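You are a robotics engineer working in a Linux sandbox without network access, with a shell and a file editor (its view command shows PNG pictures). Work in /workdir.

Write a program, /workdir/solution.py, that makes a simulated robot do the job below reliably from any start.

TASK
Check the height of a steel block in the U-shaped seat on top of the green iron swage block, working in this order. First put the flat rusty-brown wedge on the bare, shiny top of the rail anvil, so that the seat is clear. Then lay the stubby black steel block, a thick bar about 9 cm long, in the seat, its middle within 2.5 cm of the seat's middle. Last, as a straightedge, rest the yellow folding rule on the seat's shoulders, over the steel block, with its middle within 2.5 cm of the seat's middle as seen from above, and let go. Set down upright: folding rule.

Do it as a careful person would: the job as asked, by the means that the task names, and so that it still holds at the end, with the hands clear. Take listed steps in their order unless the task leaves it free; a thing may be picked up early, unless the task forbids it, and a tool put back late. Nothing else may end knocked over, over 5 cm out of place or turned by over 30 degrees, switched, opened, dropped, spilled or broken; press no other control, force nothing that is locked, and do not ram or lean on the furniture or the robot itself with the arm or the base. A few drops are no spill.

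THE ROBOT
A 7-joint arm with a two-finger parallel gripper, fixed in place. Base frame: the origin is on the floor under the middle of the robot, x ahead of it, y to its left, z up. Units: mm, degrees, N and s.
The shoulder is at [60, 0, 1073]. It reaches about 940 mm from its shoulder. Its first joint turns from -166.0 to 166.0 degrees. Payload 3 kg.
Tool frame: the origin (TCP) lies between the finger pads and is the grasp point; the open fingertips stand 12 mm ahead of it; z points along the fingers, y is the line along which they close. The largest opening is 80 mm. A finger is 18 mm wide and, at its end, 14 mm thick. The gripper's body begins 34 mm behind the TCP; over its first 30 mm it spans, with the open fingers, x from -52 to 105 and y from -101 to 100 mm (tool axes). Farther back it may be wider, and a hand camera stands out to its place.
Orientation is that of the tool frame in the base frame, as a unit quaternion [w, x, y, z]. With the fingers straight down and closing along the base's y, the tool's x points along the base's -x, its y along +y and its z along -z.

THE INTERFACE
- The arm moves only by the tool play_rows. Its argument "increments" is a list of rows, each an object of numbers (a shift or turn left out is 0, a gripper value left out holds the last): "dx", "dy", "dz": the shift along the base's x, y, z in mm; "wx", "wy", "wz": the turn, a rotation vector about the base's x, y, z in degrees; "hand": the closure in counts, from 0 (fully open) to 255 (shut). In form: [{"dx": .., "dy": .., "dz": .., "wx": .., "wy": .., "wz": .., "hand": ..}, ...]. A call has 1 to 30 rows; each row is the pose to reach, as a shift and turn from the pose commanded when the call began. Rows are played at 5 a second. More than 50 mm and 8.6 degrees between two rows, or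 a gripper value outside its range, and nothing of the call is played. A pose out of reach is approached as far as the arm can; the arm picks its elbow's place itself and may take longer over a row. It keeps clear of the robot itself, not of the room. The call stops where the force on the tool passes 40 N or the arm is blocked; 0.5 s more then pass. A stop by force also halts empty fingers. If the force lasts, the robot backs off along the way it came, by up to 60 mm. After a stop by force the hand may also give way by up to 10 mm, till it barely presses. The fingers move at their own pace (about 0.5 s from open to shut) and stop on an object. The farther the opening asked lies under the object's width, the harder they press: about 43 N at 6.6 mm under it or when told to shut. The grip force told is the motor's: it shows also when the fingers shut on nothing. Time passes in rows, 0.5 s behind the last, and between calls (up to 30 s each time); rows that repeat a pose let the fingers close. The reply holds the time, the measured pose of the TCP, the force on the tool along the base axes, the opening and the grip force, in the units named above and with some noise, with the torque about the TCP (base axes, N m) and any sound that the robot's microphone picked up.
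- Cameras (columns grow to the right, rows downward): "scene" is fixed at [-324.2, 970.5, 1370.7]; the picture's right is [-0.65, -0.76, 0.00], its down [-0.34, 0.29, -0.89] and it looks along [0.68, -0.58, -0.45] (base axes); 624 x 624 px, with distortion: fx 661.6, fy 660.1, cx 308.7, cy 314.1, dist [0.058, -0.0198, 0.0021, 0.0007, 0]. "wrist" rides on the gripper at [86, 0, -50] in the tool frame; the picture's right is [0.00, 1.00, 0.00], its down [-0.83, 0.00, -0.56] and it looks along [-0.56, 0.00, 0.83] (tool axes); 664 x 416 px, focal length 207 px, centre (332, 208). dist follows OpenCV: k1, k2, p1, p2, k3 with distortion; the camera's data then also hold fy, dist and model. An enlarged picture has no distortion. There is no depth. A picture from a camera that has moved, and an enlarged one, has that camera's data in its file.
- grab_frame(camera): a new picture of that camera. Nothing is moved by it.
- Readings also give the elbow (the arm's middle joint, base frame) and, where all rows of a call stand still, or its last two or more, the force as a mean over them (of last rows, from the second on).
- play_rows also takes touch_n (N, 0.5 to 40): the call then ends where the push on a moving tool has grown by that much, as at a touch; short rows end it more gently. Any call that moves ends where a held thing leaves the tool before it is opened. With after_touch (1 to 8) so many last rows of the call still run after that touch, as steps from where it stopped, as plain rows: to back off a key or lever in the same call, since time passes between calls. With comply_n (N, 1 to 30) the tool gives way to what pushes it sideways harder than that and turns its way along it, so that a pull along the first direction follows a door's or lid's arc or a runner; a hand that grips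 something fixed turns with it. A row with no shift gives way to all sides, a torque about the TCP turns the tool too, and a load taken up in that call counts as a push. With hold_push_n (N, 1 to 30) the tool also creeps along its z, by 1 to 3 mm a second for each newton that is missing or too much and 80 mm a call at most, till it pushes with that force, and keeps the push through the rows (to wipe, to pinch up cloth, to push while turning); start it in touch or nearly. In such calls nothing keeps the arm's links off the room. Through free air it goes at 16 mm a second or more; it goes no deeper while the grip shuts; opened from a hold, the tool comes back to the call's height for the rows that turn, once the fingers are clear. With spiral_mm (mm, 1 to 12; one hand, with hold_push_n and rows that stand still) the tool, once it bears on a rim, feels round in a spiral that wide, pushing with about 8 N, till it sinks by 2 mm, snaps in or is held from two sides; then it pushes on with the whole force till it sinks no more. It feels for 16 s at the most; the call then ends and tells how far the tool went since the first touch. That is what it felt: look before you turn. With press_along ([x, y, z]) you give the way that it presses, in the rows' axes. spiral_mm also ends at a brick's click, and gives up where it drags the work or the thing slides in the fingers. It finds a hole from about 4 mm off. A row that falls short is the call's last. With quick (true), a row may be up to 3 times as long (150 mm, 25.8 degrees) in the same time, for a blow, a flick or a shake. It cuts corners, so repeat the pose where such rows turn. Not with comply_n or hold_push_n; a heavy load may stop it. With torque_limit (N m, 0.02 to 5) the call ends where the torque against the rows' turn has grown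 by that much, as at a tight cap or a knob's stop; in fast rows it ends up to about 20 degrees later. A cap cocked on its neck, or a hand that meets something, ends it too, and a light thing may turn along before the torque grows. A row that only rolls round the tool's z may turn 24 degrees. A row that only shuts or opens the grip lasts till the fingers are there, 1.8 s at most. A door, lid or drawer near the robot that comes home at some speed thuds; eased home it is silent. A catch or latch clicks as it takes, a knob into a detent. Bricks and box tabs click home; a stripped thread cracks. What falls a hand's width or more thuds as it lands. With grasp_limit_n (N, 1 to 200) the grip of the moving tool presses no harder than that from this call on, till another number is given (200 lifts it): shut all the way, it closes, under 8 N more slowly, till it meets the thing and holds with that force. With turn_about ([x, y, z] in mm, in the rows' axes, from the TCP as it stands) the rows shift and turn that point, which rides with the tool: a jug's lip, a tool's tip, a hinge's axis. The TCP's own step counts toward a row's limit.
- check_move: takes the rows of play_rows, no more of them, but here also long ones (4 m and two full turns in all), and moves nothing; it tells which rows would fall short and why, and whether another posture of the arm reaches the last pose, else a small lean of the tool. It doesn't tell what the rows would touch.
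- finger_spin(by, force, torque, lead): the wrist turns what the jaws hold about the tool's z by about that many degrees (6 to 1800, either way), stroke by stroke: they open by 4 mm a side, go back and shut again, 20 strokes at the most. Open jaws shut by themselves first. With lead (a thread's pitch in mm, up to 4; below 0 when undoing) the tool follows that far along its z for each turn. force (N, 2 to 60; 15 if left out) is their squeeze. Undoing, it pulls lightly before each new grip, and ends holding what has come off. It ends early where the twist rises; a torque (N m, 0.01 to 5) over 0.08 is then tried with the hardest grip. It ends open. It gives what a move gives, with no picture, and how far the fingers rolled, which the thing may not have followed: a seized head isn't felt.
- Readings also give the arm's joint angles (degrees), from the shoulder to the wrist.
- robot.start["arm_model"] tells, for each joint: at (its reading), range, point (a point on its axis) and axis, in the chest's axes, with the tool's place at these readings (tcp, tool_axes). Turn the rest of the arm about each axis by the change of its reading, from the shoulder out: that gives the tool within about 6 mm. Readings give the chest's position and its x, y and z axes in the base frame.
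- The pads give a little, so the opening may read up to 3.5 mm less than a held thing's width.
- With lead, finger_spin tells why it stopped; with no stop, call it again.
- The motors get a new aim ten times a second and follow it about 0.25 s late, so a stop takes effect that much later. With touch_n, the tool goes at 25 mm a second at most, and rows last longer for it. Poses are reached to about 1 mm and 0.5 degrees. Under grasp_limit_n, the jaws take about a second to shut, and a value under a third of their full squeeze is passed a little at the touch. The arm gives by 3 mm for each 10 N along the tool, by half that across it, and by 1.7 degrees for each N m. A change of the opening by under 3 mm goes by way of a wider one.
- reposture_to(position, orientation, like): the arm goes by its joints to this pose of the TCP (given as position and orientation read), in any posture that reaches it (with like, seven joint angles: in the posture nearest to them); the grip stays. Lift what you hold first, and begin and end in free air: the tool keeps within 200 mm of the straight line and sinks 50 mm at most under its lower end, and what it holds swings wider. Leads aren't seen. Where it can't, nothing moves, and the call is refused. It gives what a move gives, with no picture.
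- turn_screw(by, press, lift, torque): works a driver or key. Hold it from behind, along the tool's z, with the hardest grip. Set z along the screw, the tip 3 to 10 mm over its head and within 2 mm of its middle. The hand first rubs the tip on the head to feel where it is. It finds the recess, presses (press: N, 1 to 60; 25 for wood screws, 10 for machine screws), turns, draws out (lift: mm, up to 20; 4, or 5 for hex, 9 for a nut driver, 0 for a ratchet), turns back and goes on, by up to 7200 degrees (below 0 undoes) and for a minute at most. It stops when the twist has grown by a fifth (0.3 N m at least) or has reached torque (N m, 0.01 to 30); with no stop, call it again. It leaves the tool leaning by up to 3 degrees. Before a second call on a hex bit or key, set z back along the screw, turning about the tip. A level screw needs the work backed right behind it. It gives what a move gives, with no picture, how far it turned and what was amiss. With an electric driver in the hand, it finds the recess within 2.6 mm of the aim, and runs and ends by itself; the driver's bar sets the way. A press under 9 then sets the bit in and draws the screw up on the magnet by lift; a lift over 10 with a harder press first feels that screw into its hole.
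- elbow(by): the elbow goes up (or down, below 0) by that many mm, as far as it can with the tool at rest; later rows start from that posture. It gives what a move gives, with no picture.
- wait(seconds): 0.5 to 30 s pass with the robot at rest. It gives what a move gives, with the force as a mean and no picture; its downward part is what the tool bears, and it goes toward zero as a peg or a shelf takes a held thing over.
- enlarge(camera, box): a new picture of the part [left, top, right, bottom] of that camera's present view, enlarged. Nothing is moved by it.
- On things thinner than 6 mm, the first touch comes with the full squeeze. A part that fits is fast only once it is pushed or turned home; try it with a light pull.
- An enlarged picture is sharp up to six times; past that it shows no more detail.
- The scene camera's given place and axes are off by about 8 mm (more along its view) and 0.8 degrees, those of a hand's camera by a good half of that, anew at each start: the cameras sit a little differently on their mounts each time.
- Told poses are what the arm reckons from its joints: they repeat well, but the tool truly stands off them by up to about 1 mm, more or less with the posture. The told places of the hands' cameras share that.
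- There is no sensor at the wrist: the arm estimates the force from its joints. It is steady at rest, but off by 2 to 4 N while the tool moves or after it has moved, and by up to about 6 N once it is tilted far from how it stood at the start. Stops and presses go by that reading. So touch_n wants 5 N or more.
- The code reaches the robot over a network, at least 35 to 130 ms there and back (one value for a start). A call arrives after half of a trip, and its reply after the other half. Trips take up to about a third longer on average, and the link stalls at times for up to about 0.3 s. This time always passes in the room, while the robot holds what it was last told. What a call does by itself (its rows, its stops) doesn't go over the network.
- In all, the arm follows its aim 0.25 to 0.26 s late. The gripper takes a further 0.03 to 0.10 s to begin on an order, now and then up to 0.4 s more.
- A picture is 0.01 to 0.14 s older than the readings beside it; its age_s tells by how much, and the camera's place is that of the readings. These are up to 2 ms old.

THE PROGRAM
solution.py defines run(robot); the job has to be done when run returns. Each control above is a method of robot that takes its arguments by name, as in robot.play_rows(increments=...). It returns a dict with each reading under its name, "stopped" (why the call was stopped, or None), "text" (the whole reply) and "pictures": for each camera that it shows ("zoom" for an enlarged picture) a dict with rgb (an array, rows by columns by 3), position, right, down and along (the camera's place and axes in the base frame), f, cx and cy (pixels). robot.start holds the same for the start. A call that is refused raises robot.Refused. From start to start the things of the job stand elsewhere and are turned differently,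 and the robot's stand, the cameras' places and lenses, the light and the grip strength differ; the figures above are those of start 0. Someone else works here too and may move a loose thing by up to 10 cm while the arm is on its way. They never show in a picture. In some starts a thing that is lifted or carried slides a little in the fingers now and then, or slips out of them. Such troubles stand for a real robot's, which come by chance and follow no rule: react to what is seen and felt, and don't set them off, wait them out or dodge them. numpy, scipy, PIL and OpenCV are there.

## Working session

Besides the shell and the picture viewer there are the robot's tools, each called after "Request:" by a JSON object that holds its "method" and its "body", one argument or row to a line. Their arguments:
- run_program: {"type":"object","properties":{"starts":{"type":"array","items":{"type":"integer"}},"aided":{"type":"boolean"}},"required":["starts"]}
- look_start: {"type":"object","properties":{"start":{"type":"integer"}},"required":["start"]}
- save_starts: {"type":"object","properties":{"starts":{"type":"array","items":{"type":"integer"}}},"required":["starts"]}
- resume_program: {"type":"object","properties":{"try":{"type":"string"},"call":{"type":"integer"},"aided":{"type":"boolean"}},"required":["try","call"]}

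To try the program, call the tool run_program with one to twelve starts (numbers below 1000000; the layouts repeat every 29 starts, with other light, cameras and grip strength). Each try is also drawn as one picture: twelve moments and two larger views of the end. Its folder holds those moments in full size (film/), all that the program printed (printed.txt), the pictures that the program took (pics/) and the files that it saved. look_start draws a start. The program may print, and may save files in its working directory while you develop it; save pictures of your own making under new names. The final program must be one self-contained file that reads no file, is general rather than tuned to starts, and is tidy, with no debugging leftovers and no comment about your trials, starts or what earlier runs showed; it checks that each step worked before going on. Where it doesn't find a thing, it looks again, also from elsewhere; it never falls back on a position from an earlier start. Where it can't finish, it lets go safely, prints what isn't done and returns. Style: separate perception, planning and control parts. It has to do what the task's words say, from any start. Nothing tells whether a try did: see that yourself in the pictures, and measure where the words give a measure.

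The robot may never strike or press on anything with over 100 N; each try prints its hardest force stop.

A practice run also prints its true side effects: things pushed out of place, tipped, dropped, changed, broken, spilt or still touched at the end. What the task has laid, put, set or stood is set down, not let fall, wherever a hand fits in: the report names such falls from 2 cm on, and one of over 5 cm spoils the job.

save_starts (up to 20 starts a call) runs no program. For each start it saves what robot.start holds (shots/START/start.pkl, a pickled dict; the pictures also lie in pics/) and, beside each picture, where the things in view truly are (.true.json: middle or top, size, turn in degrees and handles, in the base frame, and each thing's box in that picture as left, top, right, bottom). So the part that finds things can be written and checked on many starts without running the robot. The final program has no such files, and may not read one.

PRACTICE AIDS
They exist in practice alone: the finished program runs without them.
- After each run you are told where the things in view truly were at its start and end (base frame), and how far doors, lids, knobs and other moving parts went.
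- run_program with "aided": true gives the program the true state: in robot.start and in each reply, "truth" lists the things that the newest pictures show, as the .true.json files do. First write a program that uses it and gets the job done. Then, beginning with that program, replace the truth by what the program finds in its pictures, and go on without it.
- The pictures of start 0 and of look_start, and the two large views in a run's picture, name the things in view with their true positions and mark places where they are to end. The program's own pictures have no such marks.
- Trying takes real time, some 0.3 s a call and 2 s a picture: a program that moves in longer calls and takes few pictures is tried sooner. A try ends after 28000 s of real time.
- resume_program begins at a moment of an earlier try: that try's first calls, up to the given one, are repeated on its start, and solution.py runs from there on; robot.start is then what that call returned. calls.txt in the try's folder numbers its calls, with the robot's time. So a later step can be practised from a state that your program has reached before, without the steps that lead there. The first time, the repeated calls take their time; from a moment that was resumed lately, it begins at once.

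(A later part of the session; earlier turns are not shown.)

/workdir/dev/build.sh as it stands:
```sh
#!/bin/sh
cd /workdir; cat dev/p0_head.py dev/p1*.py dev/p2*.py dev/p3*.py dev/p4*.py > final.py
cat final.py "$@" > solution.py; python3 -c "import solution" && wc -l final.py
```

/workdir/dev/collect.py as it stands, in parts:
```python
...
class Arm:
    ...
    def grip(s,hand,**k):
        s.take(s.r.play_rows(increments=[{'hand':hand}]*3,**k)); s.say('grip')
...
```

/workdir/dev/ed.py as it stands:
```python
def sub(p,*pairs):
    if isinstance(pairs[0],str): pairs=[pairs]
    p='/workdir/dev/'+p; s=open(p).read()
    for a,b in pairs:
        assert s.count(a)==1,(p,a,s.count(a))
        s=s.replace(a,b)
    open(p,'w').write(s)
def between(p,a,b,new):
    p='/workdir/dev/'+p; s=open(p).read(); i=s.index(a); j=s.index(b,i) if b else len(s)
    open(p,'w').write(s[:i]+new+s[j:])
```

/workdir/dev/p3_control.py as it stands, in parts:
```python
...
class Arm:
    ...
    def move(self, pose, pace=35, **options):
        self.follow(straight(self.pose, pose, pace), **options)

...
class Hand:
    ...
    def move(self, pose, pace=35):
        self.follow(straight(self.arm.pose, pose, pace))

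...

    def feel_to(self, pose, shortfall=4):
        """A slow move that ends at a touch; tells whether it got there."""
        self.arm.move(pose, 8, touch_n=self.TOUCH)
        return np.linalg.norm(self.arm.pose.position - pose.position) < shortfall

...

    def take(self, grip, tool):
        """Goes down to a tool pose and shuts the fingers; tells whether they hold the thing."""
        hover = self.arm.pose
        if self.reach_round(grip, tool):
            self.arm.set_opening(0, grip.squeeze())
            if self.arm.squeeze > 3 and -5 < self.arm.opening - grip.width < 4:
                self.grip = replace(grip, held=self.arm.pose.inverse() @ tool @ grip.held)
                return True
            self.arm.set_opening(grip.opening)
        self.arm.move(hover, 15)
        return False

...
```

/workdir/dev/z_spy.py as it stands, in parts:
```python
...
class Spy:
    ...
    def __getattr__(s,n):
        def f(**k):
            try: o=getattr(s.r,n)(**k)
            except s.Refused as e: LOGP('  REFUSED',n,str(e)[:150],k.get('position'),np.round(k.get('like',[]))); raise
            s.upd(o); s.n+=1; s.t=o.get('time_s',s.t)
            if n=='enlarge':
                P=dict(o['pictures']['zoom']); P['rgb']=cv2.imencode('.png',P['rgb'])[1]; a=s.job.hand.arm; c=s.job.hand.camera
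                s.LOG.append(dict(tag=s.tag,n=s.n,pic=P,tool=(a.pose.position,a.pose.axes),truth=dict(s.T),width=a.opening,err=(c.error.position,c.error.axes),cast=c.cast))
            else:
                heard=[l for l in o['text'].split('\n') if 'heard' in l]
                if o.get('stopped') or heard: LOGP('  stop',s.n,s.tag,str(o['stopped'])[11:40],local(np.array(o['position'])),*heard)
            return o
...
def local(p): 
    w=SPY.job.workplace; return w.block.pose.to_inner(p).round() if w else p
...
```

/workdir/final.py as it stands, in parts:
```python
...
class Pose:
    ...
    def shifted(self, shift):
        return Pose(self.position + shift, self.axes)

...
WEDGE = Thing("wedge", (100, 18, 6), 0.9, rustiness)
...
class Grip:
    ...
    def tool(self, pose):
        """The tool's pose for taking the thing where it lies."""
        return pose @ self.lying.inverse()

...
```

Request:
{"method": "run_program", "body": {
  "starts": [174,176,177,178,179,183,185,186,189,191],
  "aided": true
}}

```text
start 174: the program ran to its end; ended at 381 s after 246 calls; force stops 2, the hardest at 40 N; side effects: rusty wedge was dropped, not set down; rusty wedge was let fall 14 cm into its place; picture: runs/022_start174/film.png
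truly, at the start (base frame, mm): rusty wedge middle [240.0, 516.0, 1019.0], turned 135.0 degrees; anvil face top [235.0, 735.0, 845.0], turned 92.0 degrees; stubby steel bar middle [477.0, 542.0, 718.0], turned 135.0 degrees; swage groove top [241.0, 515.0, 985.0], turned 92.0 degrees; folding rule middle [721.0, 297.0, 722.0], turned 135.0 degrees; swage block middle [241.0, 494.0, 931.0], turned 92.0 degrees
truly, at the end (base frame, mm): rusty wedge middle [234.0, 734.0, 849.0], turned 92.0 degrees; anvil face top [235.0, 735.0, 845.0], turned 92.0 degrees; stubby steel bar middle [477.0, 542.0, 718.0], turned 135.0 degrees; swage groove top [241.0, 515.0, 985.0], turned 92.0 degrees; folding rule middle [721.0, 297.0, 722.0], turned 135.0 degrees; swage block middle [241.0, 494.0, 931.0], turned 92.0 degrees
truly, parts that move: chain link turns from 0 (shut) to 80 (open) degrees: 2 at the start, 0 to 2 on the way, 0 at the end; chain link turns from 0 (shut) to 80 (open) degrees: 2 at the start, 2 to 2 on the way, 2 at the end; chain link turns from 0 (shut) to 80 (open) degrees: -1 at the start, -1 to -1 on the way, -1 at the end; chain link turns from 0 (shut) to 80 (open) degrees: 5.3 at the start, 5.3 to 5.3 on the way, 5.3 at the end; chain link turns from 0 (shut) to 80 (open) degrees: -6.9 at the start, -6.9 to -6.9 on the way, -6.9 at the end; chain link turns from 0 (shut) to 80 (open) degrees: 0 at the start, 0 to 0 on the way, 0 at the end; chain link turns from 0 (shut) to 80 (open) degrees: -3.7 at the start, -3.7 to -3.7 on the way, -3.7 at the end; chain link turns from 0 (shut) to 80 (open) degrees: 2 at the start, 2 to 2 on the way, 2 at the end

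start 176: the program ran to its end; ended at 399 s after 273 calls; force stops 0; side effects: rusty wedge was dropped, not set down; rusty wedge was let fall 18 cm into its place; picture: runs/022_start176/film.png
truly, at the start (base frame, mm): rusty wedge middle [382.0, 374.0, 1019.0], turned 135.0 degrees; anvil face top [376.0, 594.0, 845.0], turned 92.0 degrees; stubby steel bar middle [618.0, 400.0, 718.0], turned 135.0 degrees; swage groove top [382.0, 374.0, 985.0], turned 92.0 degrees; folding rule middle [863.0, 156.0, 722.0], turned 135.0 degrees; swage block middle [383.0, 353.0, 931.0], turned 92.0 degrees
truly, at the end (base frame, mm): rusty wedge middle [372.0, 591.0, 849.0], turned 92.0 degrees; anvil face top [376.0, 594.0, 845.0], turned 92.0 degrees; stubby steel bar middle [618.0, 400.0, 718.0], turned 135.0 degrees; swage groove top [382.0, 374.0, 985.0], turned 92.0 degrees; folding rule middle [863.0, 156.0, 722.0], turned 135.0 degrees; swage block middle [383.0, 353.0, 931.0], turned 92.0 degrees
truly, parts that move: chain link turns from 0 (shut) to 80 (open) degrees: 0 at the start, 0 to 0 on the way, 0 at the end; chain link turns from 0 (shut) to 80 (open) degrees: -3.7 at the start, -3.7 to -3.7 on the way, -3.7 at the end; chain link turns from 0 (shut) to 80 (open) degrees: 2 at the start, 2 to 2 on the way, 2 at the end; chain link turns from 0 (shut) to 80 (open) degrees: -6.9 at the start, -6.9 to -6.9 on the way, -6.9 at the end; chain link turns from 0 (shut) to 80 (open) degrees: 5.3 at the start, 5.3 to 5.3 on the way, 5.3 at the end; chain link turns from 0 (shut) to 80 (open) degrees: -1 at the start, -1 to -1 on the way, -1 at the end; chain link turns from 0 (shut) to 80 (open) degrees: 2 at the start, 2 to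 2 on the way, 2 at the end; chain link turns from 0 (shut) to 80 (open) degrees: -5 at the start, -5 to -5 on the way, -5 at the end

start 177: the program ran to its end; ended at 213 s after 143 calls; force stops 0; side effects: none; picture: runs/022_start177/film.png
truly, at the start (base frame, mm): rusty wedge middle [410.0, -346.0, 1019.0], turned 45.0 degrees; anvil face top [629.0, -341.0, 845.0], turned 2.0 degrees; stubby steel bar middle [436.0, -583.0, 718.0], turned 45.0 degrees; swage groove top [409.0, -347.0, 985.0], turned 2.0 degrees; folding rule middle [191.0, -827.0, 722.0], turned 45.0 degrees; swage block middle [388.0, -347.0, 931.0], turned 2.0 degrees
truly, at the end (base frame, mm): rusty wedge middle [627.0, -338.0, 849.0], turned 2.0 degrees; anvil face top [629.0, -341.0, 845.0], turned 2.0 degrees; stubby steel bar middle [436.0, -583.0, 718.0], turned 45.0 degrees; swage groove top [409.0, -347.0, 985.0], turned 2.0 degrees; folding rule middle [191.0, -827.0, 722.0], turned 45.0 degrees; swage block middle [388.0, -347.0, 931.0], turned 2.0 degrees
truly, parts that move: chain link turns from 0 (shut) to 80 (open) degrees: 2 at the start, 0 to 2 on the way, 0 at the end; chain link turns from 0 (shut) to 80 (open) degrees: 2 at the start, 2 to 2 on the way, 2 at the end; chain link turns from 0 (shut) to 80 (open) degrees: -5 at the start, -5 to -5 on the way, -5 at the end; chain link turns from 0 (shut) to 80 (open) degrees: -0.8 at the start, -0.8 to -0.8 on the way, -0.8 at the end; chain link turns from 0 (shut) to 80 (open) degrees: 2.5 at the start, 2.5 to 2.5 on the way, 2.5 at the end; chain link turns from 0 (shut) to 80 (open) degrees: -3.7 at the start, -3.7 to -3.7 on the way, -3.7 at the end; chain link turns from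 0 (shut) to 80 (open) degrees: 1.7 at the start, 1.7 to 1.7 on the way, 1.7 at the end; chain link turns from 0 (shut) to 80 (open) degrees: -1 at the start, -1 to -1 on the way, -1 at the end

start 178: the program ran to its end; ended at 400 s after 255 calls; force stops 0; side effects: rusty wedge was dropped, not set down; picture: runs/022_start178/film.png
truly, at the start (base frame, mm): rusty wedge middle [311.0, 445.0, 1019.0], turned 135.0 degrees; anvil face top [306.0, 665.0, 845.0], turned 92.0 degrees; stubby steel bar middle [547.0, 471.0, 718.0], turned 135.0 degrees; swage groove top [311.0, 445.0, 985.0], turned 92.0 degrees; folding rule middle [792.0, 226.0, 722.0], turned 135.0 degrees; swage block middle [312.0, 424.0, 931.0], turned 92.0 degrees
truly, at the end (base frame, mm): rusty wedge middle [303.0, 662.0, 849.0], turned 97.0 degrees; anvil face top [306.0, 665.0, 845.0], turned 92.0 degrees; stubby steel bar middle [547.0, 471.0, 718.0], turned 135.0 degrees; swage groove top [311.0, 445.0, 985.0], turned 92.0 degrees; folding rule middle [792.0, 226.0, 722.0], turned 135.0 degrees; swage block middle [312.0, 424.0, 931.0], turned 92.0 degrees
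truly, parts that move: chain link turns from 0 (shut) to 80 (open) degrees: 2 at the start, 0 to 2 on the way, 0 at the end; chain link turns from 0 (shut) to 80 (open) degrees: 2 at the start, 2 to 2 on the way, 2 at the end; chain link turns from 0 (shut) to 80 (open) degrees: -6.9 at the start, -6.9 to -6.9 on the way, -6.9 at the end; chain link turns from 0 (shut) to 80 (open) degrees: 5.3 at the start, 5.3 to 5.3 on the way, 5.3 at the end; chain link turns from 0 (shut) to 80 (open) degrees: -1 at the start, -1 to -1 on the way, -1 at the end; chain link turns from 0 (shut) to 80 (open) degrees: 0 at the start, 0 to 0 on the way, 0 at the end; chain link turns from 0 (shut) to 80 (open) degrees: -3.7 at the start, -3.7 to -3.7 on the way, -3.7 at the end; chain link turns from 0 (shut) to 80 (open) degrees: 2 at the start, 2 to 2 on the way, 2 at the end

start 179: the program ran to its end; ended at 424 s after 273 calls; force stops 0; side effects: rusty wedge was dropped, not set down; picture: runs/022_start179/film.png
truly, at the start (base frame, mm): rusty wedge middle [346.0, 480.0, 1019.0], turned 135.0 degrees; anvil face top [341.0, 700.0, 845.0], turned 92.0 degrees; stubby steel bar middle [583.0, 506.0, 718.0], turned 135.0 degrees; swage groove top [347.0, 480.0, 985.0], turned 92.0 degrees; folding rule middle [827.0, 262.0, 722.0], turned 135.0 degrees; swage block middle [347.0, 459.0, 931.0], turned 92.0 degrees
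truly, at the end (base frame, mm): rusty wedge middle [339.0, 699.0, 847.0], turned -89.0 degrees; anvil face top [341.0, 700.0, 845.0], turned 92.0 degrees; stubby steel bar middle [583.0, 506.0, 718.0], turned 135.0 degrees; swage groove top [347.0, 480.0, 985.0], turned 92.0 degrees; folding rule middle [827.0, 262.0, 722.0], turned 135.0 degrees; swage block middle [347.0, 459.0, 931.0], turned 92.0 degrees
truly, parts that move: chain link turns from 0 (shut) to 80 (open) degrees: 0 at the start, 0 to 0 on the way, 0 at the end; chain link turns from 0 (shut) to 80 (open) degrees: -3.7 at the start, -3.7 to -3.7 on the way, -3.7 at the end; chain link turns from 0 (shut) to 80 (open) degrees: 2 at the start, 2 to 2 on the way, 2 at the end; chain link turns from 0 (shut) to 80 (open) degrees: -6.9 at the start, -6.9 to -6.9 on the way, -6.9 at the end; chain link turns from 0 (shut) to 80 (open) degrees: 5.3 at the start, 5.3 to 5.3 on the way, 5.3 at the end; chain link turns from 0 (shut) to 80 (open) degrees: -1 at the start, -1 to -1 on the way, -1 at the end; chain link turns from 0 (shut) to 80 (open) degrees: 2 at the start, 2 to 2 on the way, 2 at the end; chain link turns from 0 (shut) to 80 (open) degrees: -5 at the start, -5 to -5 on the way, -5 at the end

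start 183: the program ran to its end; ended at 388 s after 247 calls; force stops 0; side effects: rusty wedge was dropped, not set down; picture: runs/022_start183/film.png
truly, at the start (base frame, mm): rusty wedge middle [480.0, -205.0, 1019.0], turned 45.0 degrees; anvil face top [700.0, -199.0, 845.0], turned 2.0 degrees; stubby steel bar middle [506.0, -441.0, 718.0], turned 45.0 degrees; swage groove top [480.0, -205.0, 985.0], turned 2.0 degrees; folding rule middle [262.0, -686.0, 722.0], turned 45.0 degrees; swage block middle [459.0, -206.0, 931.0], turned 2.0 degrees
truly, at the end (base frame, mm): rusty wedge middle [695.0, -196.0, 849.0], turned 8.0 degrees; anvil face top [700.0, -199.0, 845.0], turned 2.0 degrees; stubby steel bar middle [506.0, -441.0, 718.0], turned 45.0 degrees; swage groove top [480.0, -205.0, 985.0], turned 2.0 degrees; folding rule middle [262.0, -686.0, 722.0], turned 45.0 degrees; swage block middle [459.0, -206.0, 931.0], turned 2.0 degrees
truly, parts that move: chain link turns from 0 (shut) to 80 (open) degrees: 2 at the start, -3.7 to 2 on the way, -3.7 at the end; chain link turns from 0 (shut) to 80 (open) degrees: -3.7 at the start, -3.7 to -3.7 on the way, -3.7 at the end; chain link turns from 0 (shut) to 80 (open) degrees: 0 at the start, 0 to 0 on the way, 0 at the end; chain link turns from 0 (shut) to 80 (open) degrees: -1 at the start, -1 to -1 on the way, -1 at the end; chain link turns from 0 (shut) to 80 (open) degrees: 2 at the start, 2 to 2 on the way, 2 at the end; chain link turns from 0 (shut) to 80 (open) degrees: 1.7 at the start, 1.7 to 1.7 on the way, 1.7 at the end; chain link turns from 0 (shut) to 80 (open) degrees: 2.5 at the start, 2.5 to 2.5 on the way, 2.5 at the end; chain link turns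 from 0 (shut) to 80 (open) degrees: 5.3 at the start, 5.3 to 5.3 on the way, 5.3 at the end

start 185: the program ran to its end; ended at 423 s after 253 calls; force stops 1, the hardest at 40 N; side effects: rusty wedge was dropped, not set down; picture: runs/022_start185/film.png
truly, at the start (base frame, mm): rusty wedge middle [485.0, 95.0, 1019.0], turned 90.0 degrees; anvil face top [636.0, 254.0, 845.0], turned 47.0 degrees; stubby steel bar middle [670.0, -54.0, 718.0], turned 90.0 degrees; swage groove top [485.0, 94.0, 985.0], turned 47.0 degrees; folding rule middle [670.0, -400.0, 722.0], turned 90.0 degrees; swage block middle [470.0, 79.0, 931.0], turned 47.0 degrees
truly, at the end (base frame, mm): rusty wedge middle [635.0, 251.0, 849.0], turned 47.0 degrees; anvil face top [636.0, 254.0, 845.0], turned 47.0 degrees; stubby steel bar middle [670.0, -54.0, 718.0], turned 90.0 degrees; swage groove top [485.0, 94.0, 985.0], turned 47.0 degrees; folding rule middle [670.0, -400.0, 722.0], turned 90.0 degrees; swage block middle [470.0, 79.0, 931.0], turned 47.0 degrees
truly, parts that move: chain link turns from 0 (shut) to 80 (open) degrees: -1 at the start, -1 to -1 on the way, -1 at the end; chain link turns from 0 (shut) to 80 (open) degrees: 5.3 at the start, 5.3 to 5.3 on the way, 5.3 at the end; chain link turns from 0 (shut) to 80 (open) degrees: 1.7 at the start, 1.7 to 1.7 on the way, 1.7 at the end; chain link turns from 0 (shut) to 80 (open) degrees: 2.5 at the start, 2.5 to 2.5 on the way, 2.5 at the end; chain link turns from 0 (shut) to 80 (open) degrees: -5 at the start, -5 to -5 on the way, -5 at the end; chain link turns from 0 (shut) to 80 (open) degrees: 2 at the start, 2 to 2 on the way, 2 at the end; chain link turns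 from 0 (shut) to 80 (open) degrees: -0.8 at the start, -0.8 to -0.8 on the way, -0.8 at the end; chain link turns from 0 (shut) to 80 (open) degrees: -3.7 at the start, -3.7 to -3.7 on the way, -3.7 at the end

start 186: the program ran to its end; ended at 400 s after 255 calls; force stops 1, the hardest at 40 N; side effects: rusty wedge was dropped, not set down; picture: runs/022_start186/film.png
truly, at the start (base frame, mm): rusty wedge middle [485.0, 45.0, 1019.0], turned 90.0 degrees; anvil face top [636.0, 204.0, 845.0], turned 47.0 degrees; stubby steel bar middle [670.0, -104.0, 718.0], turned 90.0 degrees; swage groove top [485.0, 44.0, 985.0], turned 47.0 degrees; folding rule middle [670.0, -450.0, 722.0], turned 90.0 degrees; swage block middle [470.0, 29.0, 931.0], turned 47.0 degrees
truly, at the end (base frame, mm): rusty wedge middle [632.0, 203.0, 849.0], turned 47.0 degrees; anvil face top [636.0, 204.0, 845.0], turned 47.0 degrees; stubby steel bar middle [670.0, -104.0, 718.0], turned 90.0 degrees; swage groove top [485.0, 44.0, 985.0], turned 47.0 degrees; folding rule middle [670.0, -450.0, 722.0], turned 90.0 degrees; swage block middle [470.0, 29.0, 931.0], turned 47.0 degrees
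truly, parts that move: chain link turns from 0 (shut) to 80 (open) degrees: 0 at the start, 0 to 0 on the way, 0 at the end; chain link turns from 0 (shut) to 80 (open) degrees: -3.7 at the start, -3.7 to -3.7 on the way, -3.7 at the end; chain link turns from 0 (shut) to 80 (open) degrees: 2 at the start, 0 to 2 on the way, 0 at the end; chain link turns from 0 (shut) to 80 (open) degrees: 2 at the start, 2 to 2 on the way, 2 at the end; chain link turns from 0 (shut) to 80 (open) degrees: -5 at the start, -5 to -5 on the way, -5 at the end; chain link turns from 0 (shut) to 80 (open) degrees: 2.5 at the start, 2.5 to 2.5 on the way, 2.5 at the end; chain link turns from 0 (shut) to 80 (open) degrees: -0.8 at the start, -0.8 to -0.8 on the way, -0.8 at the end; chain link turns from 0 (shut) to 80 (open) degrees: 1.7 at the start, 1.7 to 1.7 on the way, 1.7 at the end

start 189: the program ran to its end; ended at 267 s after 197 calls; force stops 0; side effects: rusty wedge was dropped, not set down; picture: runs/022_start189/film.png
truly, at the start (base frame, mm): rusty wedge middle [382.0, 445.0, 1019.0], turned 135.0 degrees; anvil face top [376.0, 665.0, 845.0], turned 92.0 degrees; stubby steel bar middle [618.0, 471.0, 718.0], turned 135.0 degrees; swage groove top [382.0, 445.0, 985.0], turned 92.0 degrees; folding rule middle [863.0, 226.0, 722.0], turned 135.0 degrees; swage block middle [383.0, 424.0, 931.0], turned 92.0 degrees
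truly, at the end (base frame, mm): rusty wedge middle [253.0, 778.0, 719.0], turned -30.0 degrees; anvil face top [376.0, 665.0, 845.0], turned 92.0 degrees; stubby steel bar middle [618.0, 471.0, 718.0], turned 135.0 degrees; swage groove top [382.0, 445.0, 985.0], turned 92.0 degrees; folding rule middle [863.0, 226.0, 722.0], turned 135.0 degrees; swage block middle [383.0, 424.0, 931.0], turned 92.0 degrees; forge door middle [94.0, 1025.0, 874.0], turned to -0.0 degrees (shut 0.0, open 185.0)
truly, parts that move: chain link turns from 0 (shut) to 80 (open) degrees: -6.9 at the start, -6.9 to -6.9 on the way, -6.9 at the end; chain link turns from 0 (shut) to 80 (open) degrees: 5.3 at the start, 5.3 to 5.3 on the way, 5.3 at the end; chain link turns from 0 (shut) to 80 (open) degrees: -1 at the start, -1 to -1 on the way, -1 at the end; chain link turns from 0 (shut) to 80 (open) degrees: 2 at the start, 0 to 2 on the way, 0 at the end; chain link turns from 0 (shut) to 80 (open) degrees: 2 at the start, 2 to 2 on the way, 2 at the end; chain link turns from 0 (shut) to 80 (open) degrees: 0 at the start, 0 to 0 on the way, 0 at the end; chain link turns from 0 (shut) to 80 (open) degrees: -3.7 at the start, -3.7 to -3.7 on the way, -3.7 at the end; chain link turns from 0 (shut) to 80 (open) degrees: 2 at the start, 2 to 2 on the way, 2 at the end

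start 191: the program ran to its end; ended at 258 s after 178 calls; force stops 0; side effects: rusty wedge was dropped, not set down; picture: runs/022_start191/film.png
truly, at the start (base frame, mm): rusty wedge middle [311.0, 445.0, 1019.0], turned 135.0 degrees; anvil face top [306.0, 665.0, 845.0], turned 92.0 degrees; stubby steel bar middle [547.0, 471.0, 718.0], turned 135.0 degrees; swage groove top [311.0, 445.0, 985.0], turned 92.0 degrees; folding rule middle [792.0, 226.0, 722.0], turned 135.0 degrees; swage block middle [312.0, 424.0, 931.0], turned 92.0 degrees
truly, at the end (base frame, mm): rusty wedge middle [409.0, 461.0, 719.0], turned 95.0 degrees; anvil face top [306.0, 665.0, 845.0], turned 92.0 degrees; stubby steel bar middle [547.0, 471.0, 718.0], turned 135.0 degrees; swage groove top [311.0, 445.0, 985.0], turned 92.0 degrees; folding rule middle [792.0, 226.0, 722.0], turned 135.0 degrees; swage block middle [312.0, 424.0, 931.0], turned 92.0 degrees; chain link middle [348.0, 267.0, 751.0], turned to 5.2 degrees (shut 0.0, open 80.0); chain link middle [391.0, 310.0, 739.0], turned to -3.7 degrees (shut 0.0, open 80.0); chain link middle [372.0, 281.0, 741.0], turned to 5.7 degrees (shut 0.0, open 80.0); chain link middle [358.0, 258.0, 745.0], turned to -11.9 degrees (shut 0.0, open 80.0); chain link middle [404.0, 340.0, 733.0], turned to 7.1 degrees (shut 0.0, open 80.0); chain link middle [414.0, 371.0, 726.0], turned to -7.8 degrees (shut 0.0, open 80.0)
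truly, parts that move: chain link turns from 0 (shut) to 80 (open) degrees: -1 at the start, -6.9 to 5.2 on the way, 5.2 at the end; chain link turns from 0 (shut) to 80 (open) degrees: 2 at the start, 2 to 5.2 on the way, 5.2 at the end; chain link turns from 0 (shut) to 80 (open) degrees: -1 at the start, -1 to -1 on the way, -1 at the end; chain link turns from 0 (shut) to 80 (open) degrees: 5.3 at the start, 5.3 to 5.3 on the way, 5.3 at the end; chain link turns from 0 (shut) to 80 (open) degrees: -6.9 at the start, -6.9 to -6.9 on the way, -6.9 at the end; chain link turns from 0 (shut) to 80 (open) degrees: 0 at the start, 0 to 0 on the way, 0 at the end; chain link turns from 0 (shut) to 80 (open) degrees: -3.7 at the start, -3.7 to -3.7 on the way, -3.7 at the end; chain link turns from 0 (shut) to 80 (open) degrees: 2 at the start, 2 to 2 on the way, 2 at the end
```

```bash
cd /workdir && for d in runs/022_*; do echo "== ${d##*/}"; grep -h "FALL\|RECOV\|^>>\|left t\|REFUSED\|Traceback\|Error\|take False\|END\|SWING\|passed 40\|blocked" $d/log.txt | grep -v "slipped out\|Done" | cut -c1-110 | tr '\n' ';' | sed 's/  */ /g; s/stubby.*//'; echo; done; grep -h "force on the tool passed\|40" runs/022_start174/printed.txt | head; grep -n "passed\|Stopped" runs/022_start174/calls.txt | head
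```

```text
== 022_start174
FALL 92;RECOVERED;FALL 130;RECOVERED;FALL 140;RECOVERED;END rusty [ 219. -1. -136.] 0 0 
== 022_start176
FALL 67;RECOVERED;FALL 134;RECOVERED;FALL 62;RECOVERED;END rusty [ 218. 2. -135.] 180 0 
== 022_start177
FALL 112;RECOVERED; REFUSED play_rows row 1 steps farther than a row can; nothing moved None [];>> 141 Stopped: row 1 steps farther than a row can; nothing moved.;Traceback (most recent call last):; _jrun(j); LOGP('RECOVERED');>> 142 Not done: put the wedge on the rail anvil.;END rusty [ 218. 1. -135.] 0 0 
== 022_start178
FALL 77;RECOVERED;FALL 128;RECOVERED;FALL 136;RECOVERED;END rusty [ 219. 2. -136.] 5 0 
== 022_start179
FALL 48;RECOVERED;FALL 122;RECOVERED;FALL 135;RECOVERED;END rusty [ 219. 0. -137.] 179 178 
== 022_start183
FALL 125;RECOVERED;FALL 127;RECOVERED;FALL 100;RECOVERED;END rusty [ 215. 2. -136.] 6 0 
== 022_start185
FALL 100;RECOVERED;FALL 84;RECOVERED; stop 209 pick:wedge row 7: the held thing left th [218. 1. 36.];RECOVERED;END rusty [ 217. -1. -136.] 0 0 
== 022_start186
FALL 92;RECOVERED;FALL 114;RECOVERED;FALL 117;RECOVERED;END rusty [ 217. -1. -135.] 180 0 
== 022_start189
FALL 67;RECOVERED;FALL 73;>> 197 Stopped: the hand can't get at it.;>> 197 Not done: put the wedge on the rail anvil.;END rusty [ 337. 117. -265.] 58 17 
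== 022_start191
FALL 69;RECOVERED;FALL 81;>> 178 Stopped: the hand can't get at it.;>> 178 Not done: put the wedge on the rail anvil.;END rusty [ 13. -98. -265.] 3 0 
```

```bash
cd /workdir && cut -c1-190 runs/022_start174/log.txt | sed -n 2,50p; echo; for s in 177 189 191; do cut -c1-190 runs/022_start$s/log.txt | tail -n +8 | head -24; echo; done
```

```text
57 57 64 locate wedge 0.69 [ 1. -0. 35.] err [-0.3 -0.3  1.5 -0.2  0.   0. ] tilt 2
62 62 78 confirm wedge 1 0.53 err [-0.3 -0.5  1.5  0.1 -0.  -0. ] tilt 2
62 66 86 take True wedge held [-4.2  0.3  3.6] lean 9 open 32.0 w 16.8 8.2 q [ 64   5   9 119 -10  62 -56] room [38.]
  stop 70 pick:wedge  [129.   0.  63.] heard: thud
FALL 92
>> 70 The wedge: it slipped out of the fingers.
81 81 104 locate wedge 0.67 [114.   2. -99.] err [-0.3  0.5  1.  -1.   0.   0. ] tilt 1
86 86 122 confirm wedge 1 0.66 err [-0.3  0.5  1.  -1.3 -0.   0. ] tilt 1
  stop 88 pick:wedge row 7: the force on the tool  [120.   2. -92.]
86 90 130 take True wedge held [-6.2 -0.1  8.4] lean 0 open 32.0 w 16.7 10.5 q [  46   36   32  102  -24   50 -181] room [22.]
  route 5
90 92 133 carry [ 226.   -0. -117.] q [  58   53   30   68  -26   66 -183] slide [ 0.   0.1 -1.1] tilt 1
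  stop 93 set row 22: the force on the tool [ 226.    0. -127.]
105 105 152 locate wedge 0.67 [ 220.    0. -135.] err [-0.2  0.7  1.2 -0.5 -0.   0. ] tilt 0
114 114 162 confirm wedge 4 0.68 err [-0.2  0.9  1.2 -0.5 -0.   0. ] tilt 0
RECOVERED
123 123 170 locate wedge 0.69 [ 220.    0. -134.] err [ 0.   0.9  1.7 -0.5 -0.   0. ] tilt 0
128 128 187 confirm wedge 1 0.69 err [ 0.   1.2  1.7 -0.5 -0.   0. ] tilt 0
  stop 130 pick:wedge row 7: the force on the tool  [ 220.    1. -128.]
128 132 195 take True wedge held [-0.1 -0.3  7.6] lean 0 open 32.0 w 16.7 7.8 q [  57   57   31   70  -29   61 -182] room [48.]
  stop 136 pick:wedge  [170.  -0.  65.] heard: thud
FALL 130
>> 136 The wedge: it slipped out of the fingers.
147 147 215 locate wedge 0.65 [ 110.    1. -100.] err [ 0.9  0.6 -0.2 -0.7 -0.   0. ] tilt 1
152 152 231 confirm wedge 1 0.61 err [ 0.8 -0.  -0.2 -0.  -0.   0. ] tilt 1
  stop 154 pick:wedge row 7: the force on the tool  [116.   1. -92.]
152 156 239 take True wedge held [-5.7  0.1  9.7] lean 0 open 32.0 w 16.7 10.6 q [  47   34   31  102  -22   49 -184] room [18.]
  route 5
156 158 243 carry [ 225.    0. -115.] q [  58   53   29   67  -25   66 -184] slide [-0.8  0.  -0. ] tilt 1
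171 171 262 locate wedge 0.68 [ 219.    0. -134.] err [-0.3  0.9  2.1 -0.3 -0.   0. ] tilt 0
180 180 271 confirm wedge 4 0.69 err [-0.3  0.9  2.1 -0.2 -0.   0. ] tilt 0
RECOVERED
189 189 278 locate wedge 0.69 [ 219.    0. -135.] err [-0.3  0.7  1.7 -0.2 -0.   0. ] tilt 0
194 194 296 confirm wedge 1 0.71 err [-0.3  1.3  1.7 -0.5 -0.   0. ] tilt 0
194 198 304 take True wedge held [0.1 0.5 6.7] lean 0 open 32.0 w 16.7 7.3 q [  57   56   30   71  -29   60 -181] room [47.]
  stop 202 pick:wedge  [180.  -0.  64.] heard: thud
FALL 140
>> 202 The wedge: it slipped out of the fingers.
213 213 324 locate wedge 0.70 [ 174.   -1. -136.] err [-0.2  0.8  0.6 -1.  -0.   0. ] tilt 0
218 218 342 confirm wedge 1 0.62 err [-0.2  0.4  0.6 -0.3 -0.   0. ] tilt 0
  stop 220 pick:wedge row 6: the force on the tool  [ 179.   -2. -128.]
218 222 349 take True wedge held [-5.6 -0.4  8.7] lean 0 open 32.0 w 16.7 10.2 q [  52   49   32   84  -29   55 -182] room [20.]
  route 4
222 224 353 carry [ 225.   -0. -116.] q [  57   54   32   67  -28   66 -183] slide [-0.8 -0.1 -0.5] tilt 0
  stop 225 set row 17: the force on the tool [ 225.   -1. -127.]
237 237 371 locate wedge 0.70 [ 219.   -0. -134.] err [-0.2  1.1  1.9 -0.6 -0.   0. ] tilt 0
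246 246 380 confirm wedge 4 0.70 err [-0.2  0.9  1.9 -0.4 -0.   0. ] tilt 0
RECOVERED
>> 246 Done.

>> 71 The wedge: it slipped out of the fingers.
82 82 99 locate wedge 0.63 [ 113.   -3. -100.] err [-0.5  0.9 -0.7 -1.2 -0.   0. ] tilt 1
87 87 119 confirm wedge 1 0.62 err [-0.5  0.5 -0.7 -0.8 -0.   0. ] tilt 1
  stop 89 pick:wedge row 6: the force on the tool  [119.  -3. -93.]
87 91 127 take True wedge held [-4.8 -0.3  9.4] lean 10 open 32.0 w 16.7 8.5 q [ -87   40   59  110  -44   65 -187] room [33.]
  route 5
91 93 130 carry [ 224.   -0. -117.] q [ -69   50   53   88  -44   75 -188] slide [0.  0.1 1.4] tilt 1
106 106 150 locate wedge 0.65 [ 218.    1. -135.] err [-0.6  1.  -0.2 -0.1 -0.   0. ] tilt 0
115 115 159 confirm wedge 4 0.67 err [-0.6  1.1 -0.2 -0.  -0.   0. ] tilt 0
RECOVERED
124 124 166 locate wedge 0.66 [ 218.    1. -135.] err [-0.5  1.1  0.6 -0.2 -0.   0. ] tilt 0
129 129 184 confirm wedge 1 0.42 err [-0.5  0.2  0.6 -0.4 -0.   0. ] tilt 0
129 133 193 take True wedge held [4.  0.2 8.8] lean 9 open 32.0 w 16.7 9.4 q [-30  40   0  92  -6  58 -27] room [37.]
  REFUSED play_rows row 1 steps farther than a row can; nothing moved None []
  route 11
136 138 203 carry [ 223.    1. -127.] q [-28  36  -2  92  -4  61 -28] slide [-0.5  0.4 -0.1] tilt 0
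  stop 139 set row 15: the force on the tool [ 223.    1. -127.]
>> 141 Stopped: row 1 steps farther than a row can; nothing moved.
Traceback (most recent call last):
  File "solution.py", line 1602, in run
    job.run()
    ~~~~~~~^^
  File "solution.py", line 1718, in _jr
    _jrun(j); LOGP('RECOVERED')

>> 70 The wedge: it slipped out of the fingers.
81 81 103 locate wedge 0.62 [ 109.   -1. -100.] err [ 0.6  0.1 -0.4 -0.6  0.   0. ] tilt 1
86 86 122 confirm wedge 1 0.58 err [ 0.6 -0.2 -0.4 -0.1 -0.   0. ] tilt 1
  stop 88 pick:wedge row 6: the force on the tool  [116.  -0. -91.]
86 90 130 take True wedge held [-4.5  1.  10.6] lean 10 open 32.0 w 16.8 11.4 q [  25   43   45   95  -36   67 -186] room [29.]
  route 4
90 92 134 carry [ 226.    1. -114.] q [  44   59   41   60  -38   82 -191] slide [-1.   0.8  0.7] tilt 1
105 105 153 locate wedge 0.63 [ 219.    1. -133.] err [ 0.6  0.6  2.   0.  -0.   0. ] tilt 0
114 114 162 confirm wedge 4 0.61 err [ 0.6  0.9  2.  -0.  -0.   0. ] tilt 0
RECOVERED
123 123 170 locate wedge 0.62 [ 220.    1. -134.] err [ 0.7  1.   1.2 -0.2 -0.   0. ] tilt 0
128 128 188 confirm wedge 1 0.38 err [ 0.7  0.9  1.2  0.1 -0.   0. ] tilt 0
  stop 130 pick:wedge row 6: the force on the tool  [ 226.    1. -126.]
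128 132 196 take True wedge held [ 4.6 -0.  10.4] lean 10 open 32.0 w 16.8 11.1 q [ 66  56   1  62  -5  72 -24] room [42.]
  stop 136 pick:wedge  [119.   0.  68.] heard: thud, thud, thud
FALL 73
>> 136 The wedge: it slipped out of the fingers.
147 147 214 locate wedge 0.20 [ 154.  -39. -140.] err [229.2 -72.  125.  -61.6  -0.    0. ] tilt 17
156 156 224 locate wedge 0.21 [ 258.   63. -269.] err [ 87.8 -38.   -4.2 -66.2   0.    0. ] tilt 17
166 166 235 locate wedge 0.14 [-33.  15.  30.] err [ 282.4 -259.3  295.5   29.4    0.     0. ] tilt 17
175 175 244 locate wedge 0.25 [ 241.  -43. -147.] err [185.8   3.6 118.2 -59.2   0.   -0. ] tilt 17
184 184 254 locate wedge 0.53 [ 338.  117. -267.] err [-1.   0.6 -1.9  1.  -5.7 14.3] tilt 17
197 197 267 locate wedge 0.67 [ 338.  117. -265.] err [-0.5  0.3  0.8  0.3 -5.7 14.3] tilt 17
>> 197 Stopped: the hand can't get at it.

81 81 108 locate wedge 0.49 [ 164.   -1. -112.] err [-4.1 -0.4  7.  -0.5 -0.   0. ] tilt 161
90 90 118 locate wedge 0.67 [ 160.   -0. -118.] err [ -0.4  -0.9   1.5   0.4 -17.9   2.5] tilt 161
95 95 135 confirm wedge 1 0.68 err [ -0.4  -0.3   1.5  -0.  -17.9   2.5] tilt 161
95 99 144 take True wedge held [ 5.5 -0.   3.8] lean 28 open 32.0 w 16.8 8.8 q [ 70  52   0  68  -8  88 -19] room [40.]
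  route 4
99 101 149 carry [ 224.    0. -122.] q [ 69  46   3  74  -6  70 -19] slide [-0.4 -0.5 -1.8] tilt 177
  stop 102 set row 16: the force on the tool [ 224.   -0. -126.]
114 114 167 locate wedge 0.72 [ 218.    5. -134.] err [-0.3 -1.5  3.3  0.4  0.   0. ] tilt 178
123 123 177 confirm wedge 4 0.72 err [-0.3 -1.5  3.3  0.3  0.   0. ] tilt 178
RECOVERED
132 132 186 locate wedge 0.73 [ 218.    5. -135.] err [-0.5 -1.5  2.5  0.3  0.  -0. ] tilt 178
137 137 205 confirm wedge 1 0.69 err [-0.5 -1.4  2.5  0.6  0.  -0. ] tilt 178
  stop 139 pick:wedge row 6: the force on the tool  [ 218.    5. -127.]
137 141 213 take True wedge held [0.6 0.  9. ] lean 0 open 32.0 w 16.8 8.5 q [  36   53   45   87  -42   58 -182] room [49.]
  stop 145 pick:wedge  [120.  -0.  66.] heard: thud, thud, thud
FALL 81
>> 145 The wedge: it slipped out of the fingers.
156 156 235 locate wedge 0.22 [  58.  -49. -102.] err [ 47.4  46.1 162.8  22.7  -0.    0. ] tilt 0
165 165 245 locate wedge 0.48 [  14.  -99. -263.] err [ 0.6 -0.6  2.6  1.7 -0.  -0. ] tilt 0
178 178 258 locate wedge 0.69 [  13.  -98. -264.] err [ 0.2  0.5  0.8 -0.1 -0.  -0. ] tilt 0
>> 178 Stopped: the hand can't get at it.
>> 178 Not done: put the wedge on the rail anvil.
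END rusty  [  13.  -98. -265.] 3 0 stubby [  19. -236. -266.] 43 0 foldin [-235. -473. -262.] 43 0
```

```bash
cd /workdir && sed -n 86,94p runs/022_start174/calls.txt | cut -c1-260; grep -h "stop" runs/022_start185/log.txt runs/022_start186/log.txt | cut -c1-100; ls runs/022_start174; grep -o "stopped.*" runs/022_start174/calls.txt | cut -c1-150
```

```text
86 122.2 s enlarge
87 124.7 s play_rows
88 126.9 s play_rows
89 128.1 s play_rows
90 130.0 s play_rows
91 131.6 s play_rows
92 133.7 s play_rows
93 138.7 s play_rows
94 139.8 s play_rows
  stop 65 pick:wedge row 6: the force on the tool  [-3. -3. 39.]
  stop 71 pick:wedge  [134.   0.  65.] heard: thud
  stop 94 set row 16: the force on the tool [ 224.    0. -126.]
  stop 131 pick:wedge row 6: the force on the tool  [ 217.   -1. -127.]
  stop 137 pick:wedge  [123.  -0.  66.] heard: thud
  stop 169 set row 16: the force on the tool [ 224.    1. -126.]
  stop 206 pick:wedge row 6: the force on the tool  [ 217.    1. -127.]
  stop 209 pick:wedge row 7: the held thing left th [218.   1.  36.]
  stop 227 pick:wedge row 6: the force on the tool  [ 218.    1. -127.]
  stop 232 set row 17: the force on the tool [ 217.   -1. -126.]
  stop 70 pick:wedge  [129.  -0.  64.] heard: thud
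  stop 102 set row 16: the force on the tool [ 224.    1. -126.]
  stop 139 pick:wedge row 6: the force on the tool  [ 217.    2. -127.]
  stop 145 pick:wedge  [153.  -1.  67.] heard: thud
  stop 168 set row 15: the force on the tool [ 224.    0. -126.]
  stop 205 pick:wedge row 6: the force on the tool  [ 217.    5. -127.]
  stop 211 pick:wedge  [158.  -0.  67.] heard: thud
  stop 229 pick:wedge row 7: the force on the tool  [ 173.    4. -125.]
  stop 234 set row 16: the force on the tool [ 224.   -2. -124.]
calls.txt
film
film.png
log.pkl
log.txt
pics
printed.txt
solution.py
```

```bash
cd /workdir && cat > dev/e.py <<'E'
exec(open('/workdir/dev/ed.py').read())
between('p3_control.py','    def feel_to(','    def take(','''    def feel_to(self, pose, pace=8, shortfall=4):
        """A slow move that ends at a touch; tells whether it got there."""
        self.arm.move(pose, pace, touch_n=self.TOUCH)
        return np.linalg.norm(self.arm.pose.position - pose.position) < shortfall

    def reach_round(self, grip, tool):
        """Brings the open fingers down to a tool pose; tells whether nothing was in their way.

        For the thin wedge they feel for what it lies on and stay just above that."""
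        ahead = tool.axes[:, 2]
        if not self.feel_to(tool.shifted(-30 * ahead)):
            return False
        if grip.thing is not WEDGE:
            return self.feel_to(tool, 3)
        deep = self.feel_to(tool.shifted(3 * ahead), 2, shortfall=10)
        self.arm.move(self.arm.pose.shifted(-ahead))
        return deep

''')
sub('z_spy.py',"str(o['stopped'])[11:40],local(np.array(o['position'])),*heard)","str(o['stopped']).replace('the force on the tool','F')[11:60],local(np.array(o['position'])),*heard)")
E
python3 dev/e.py; dev/build.sh dev/z_spy.py
```

```text
1608 final.py
```

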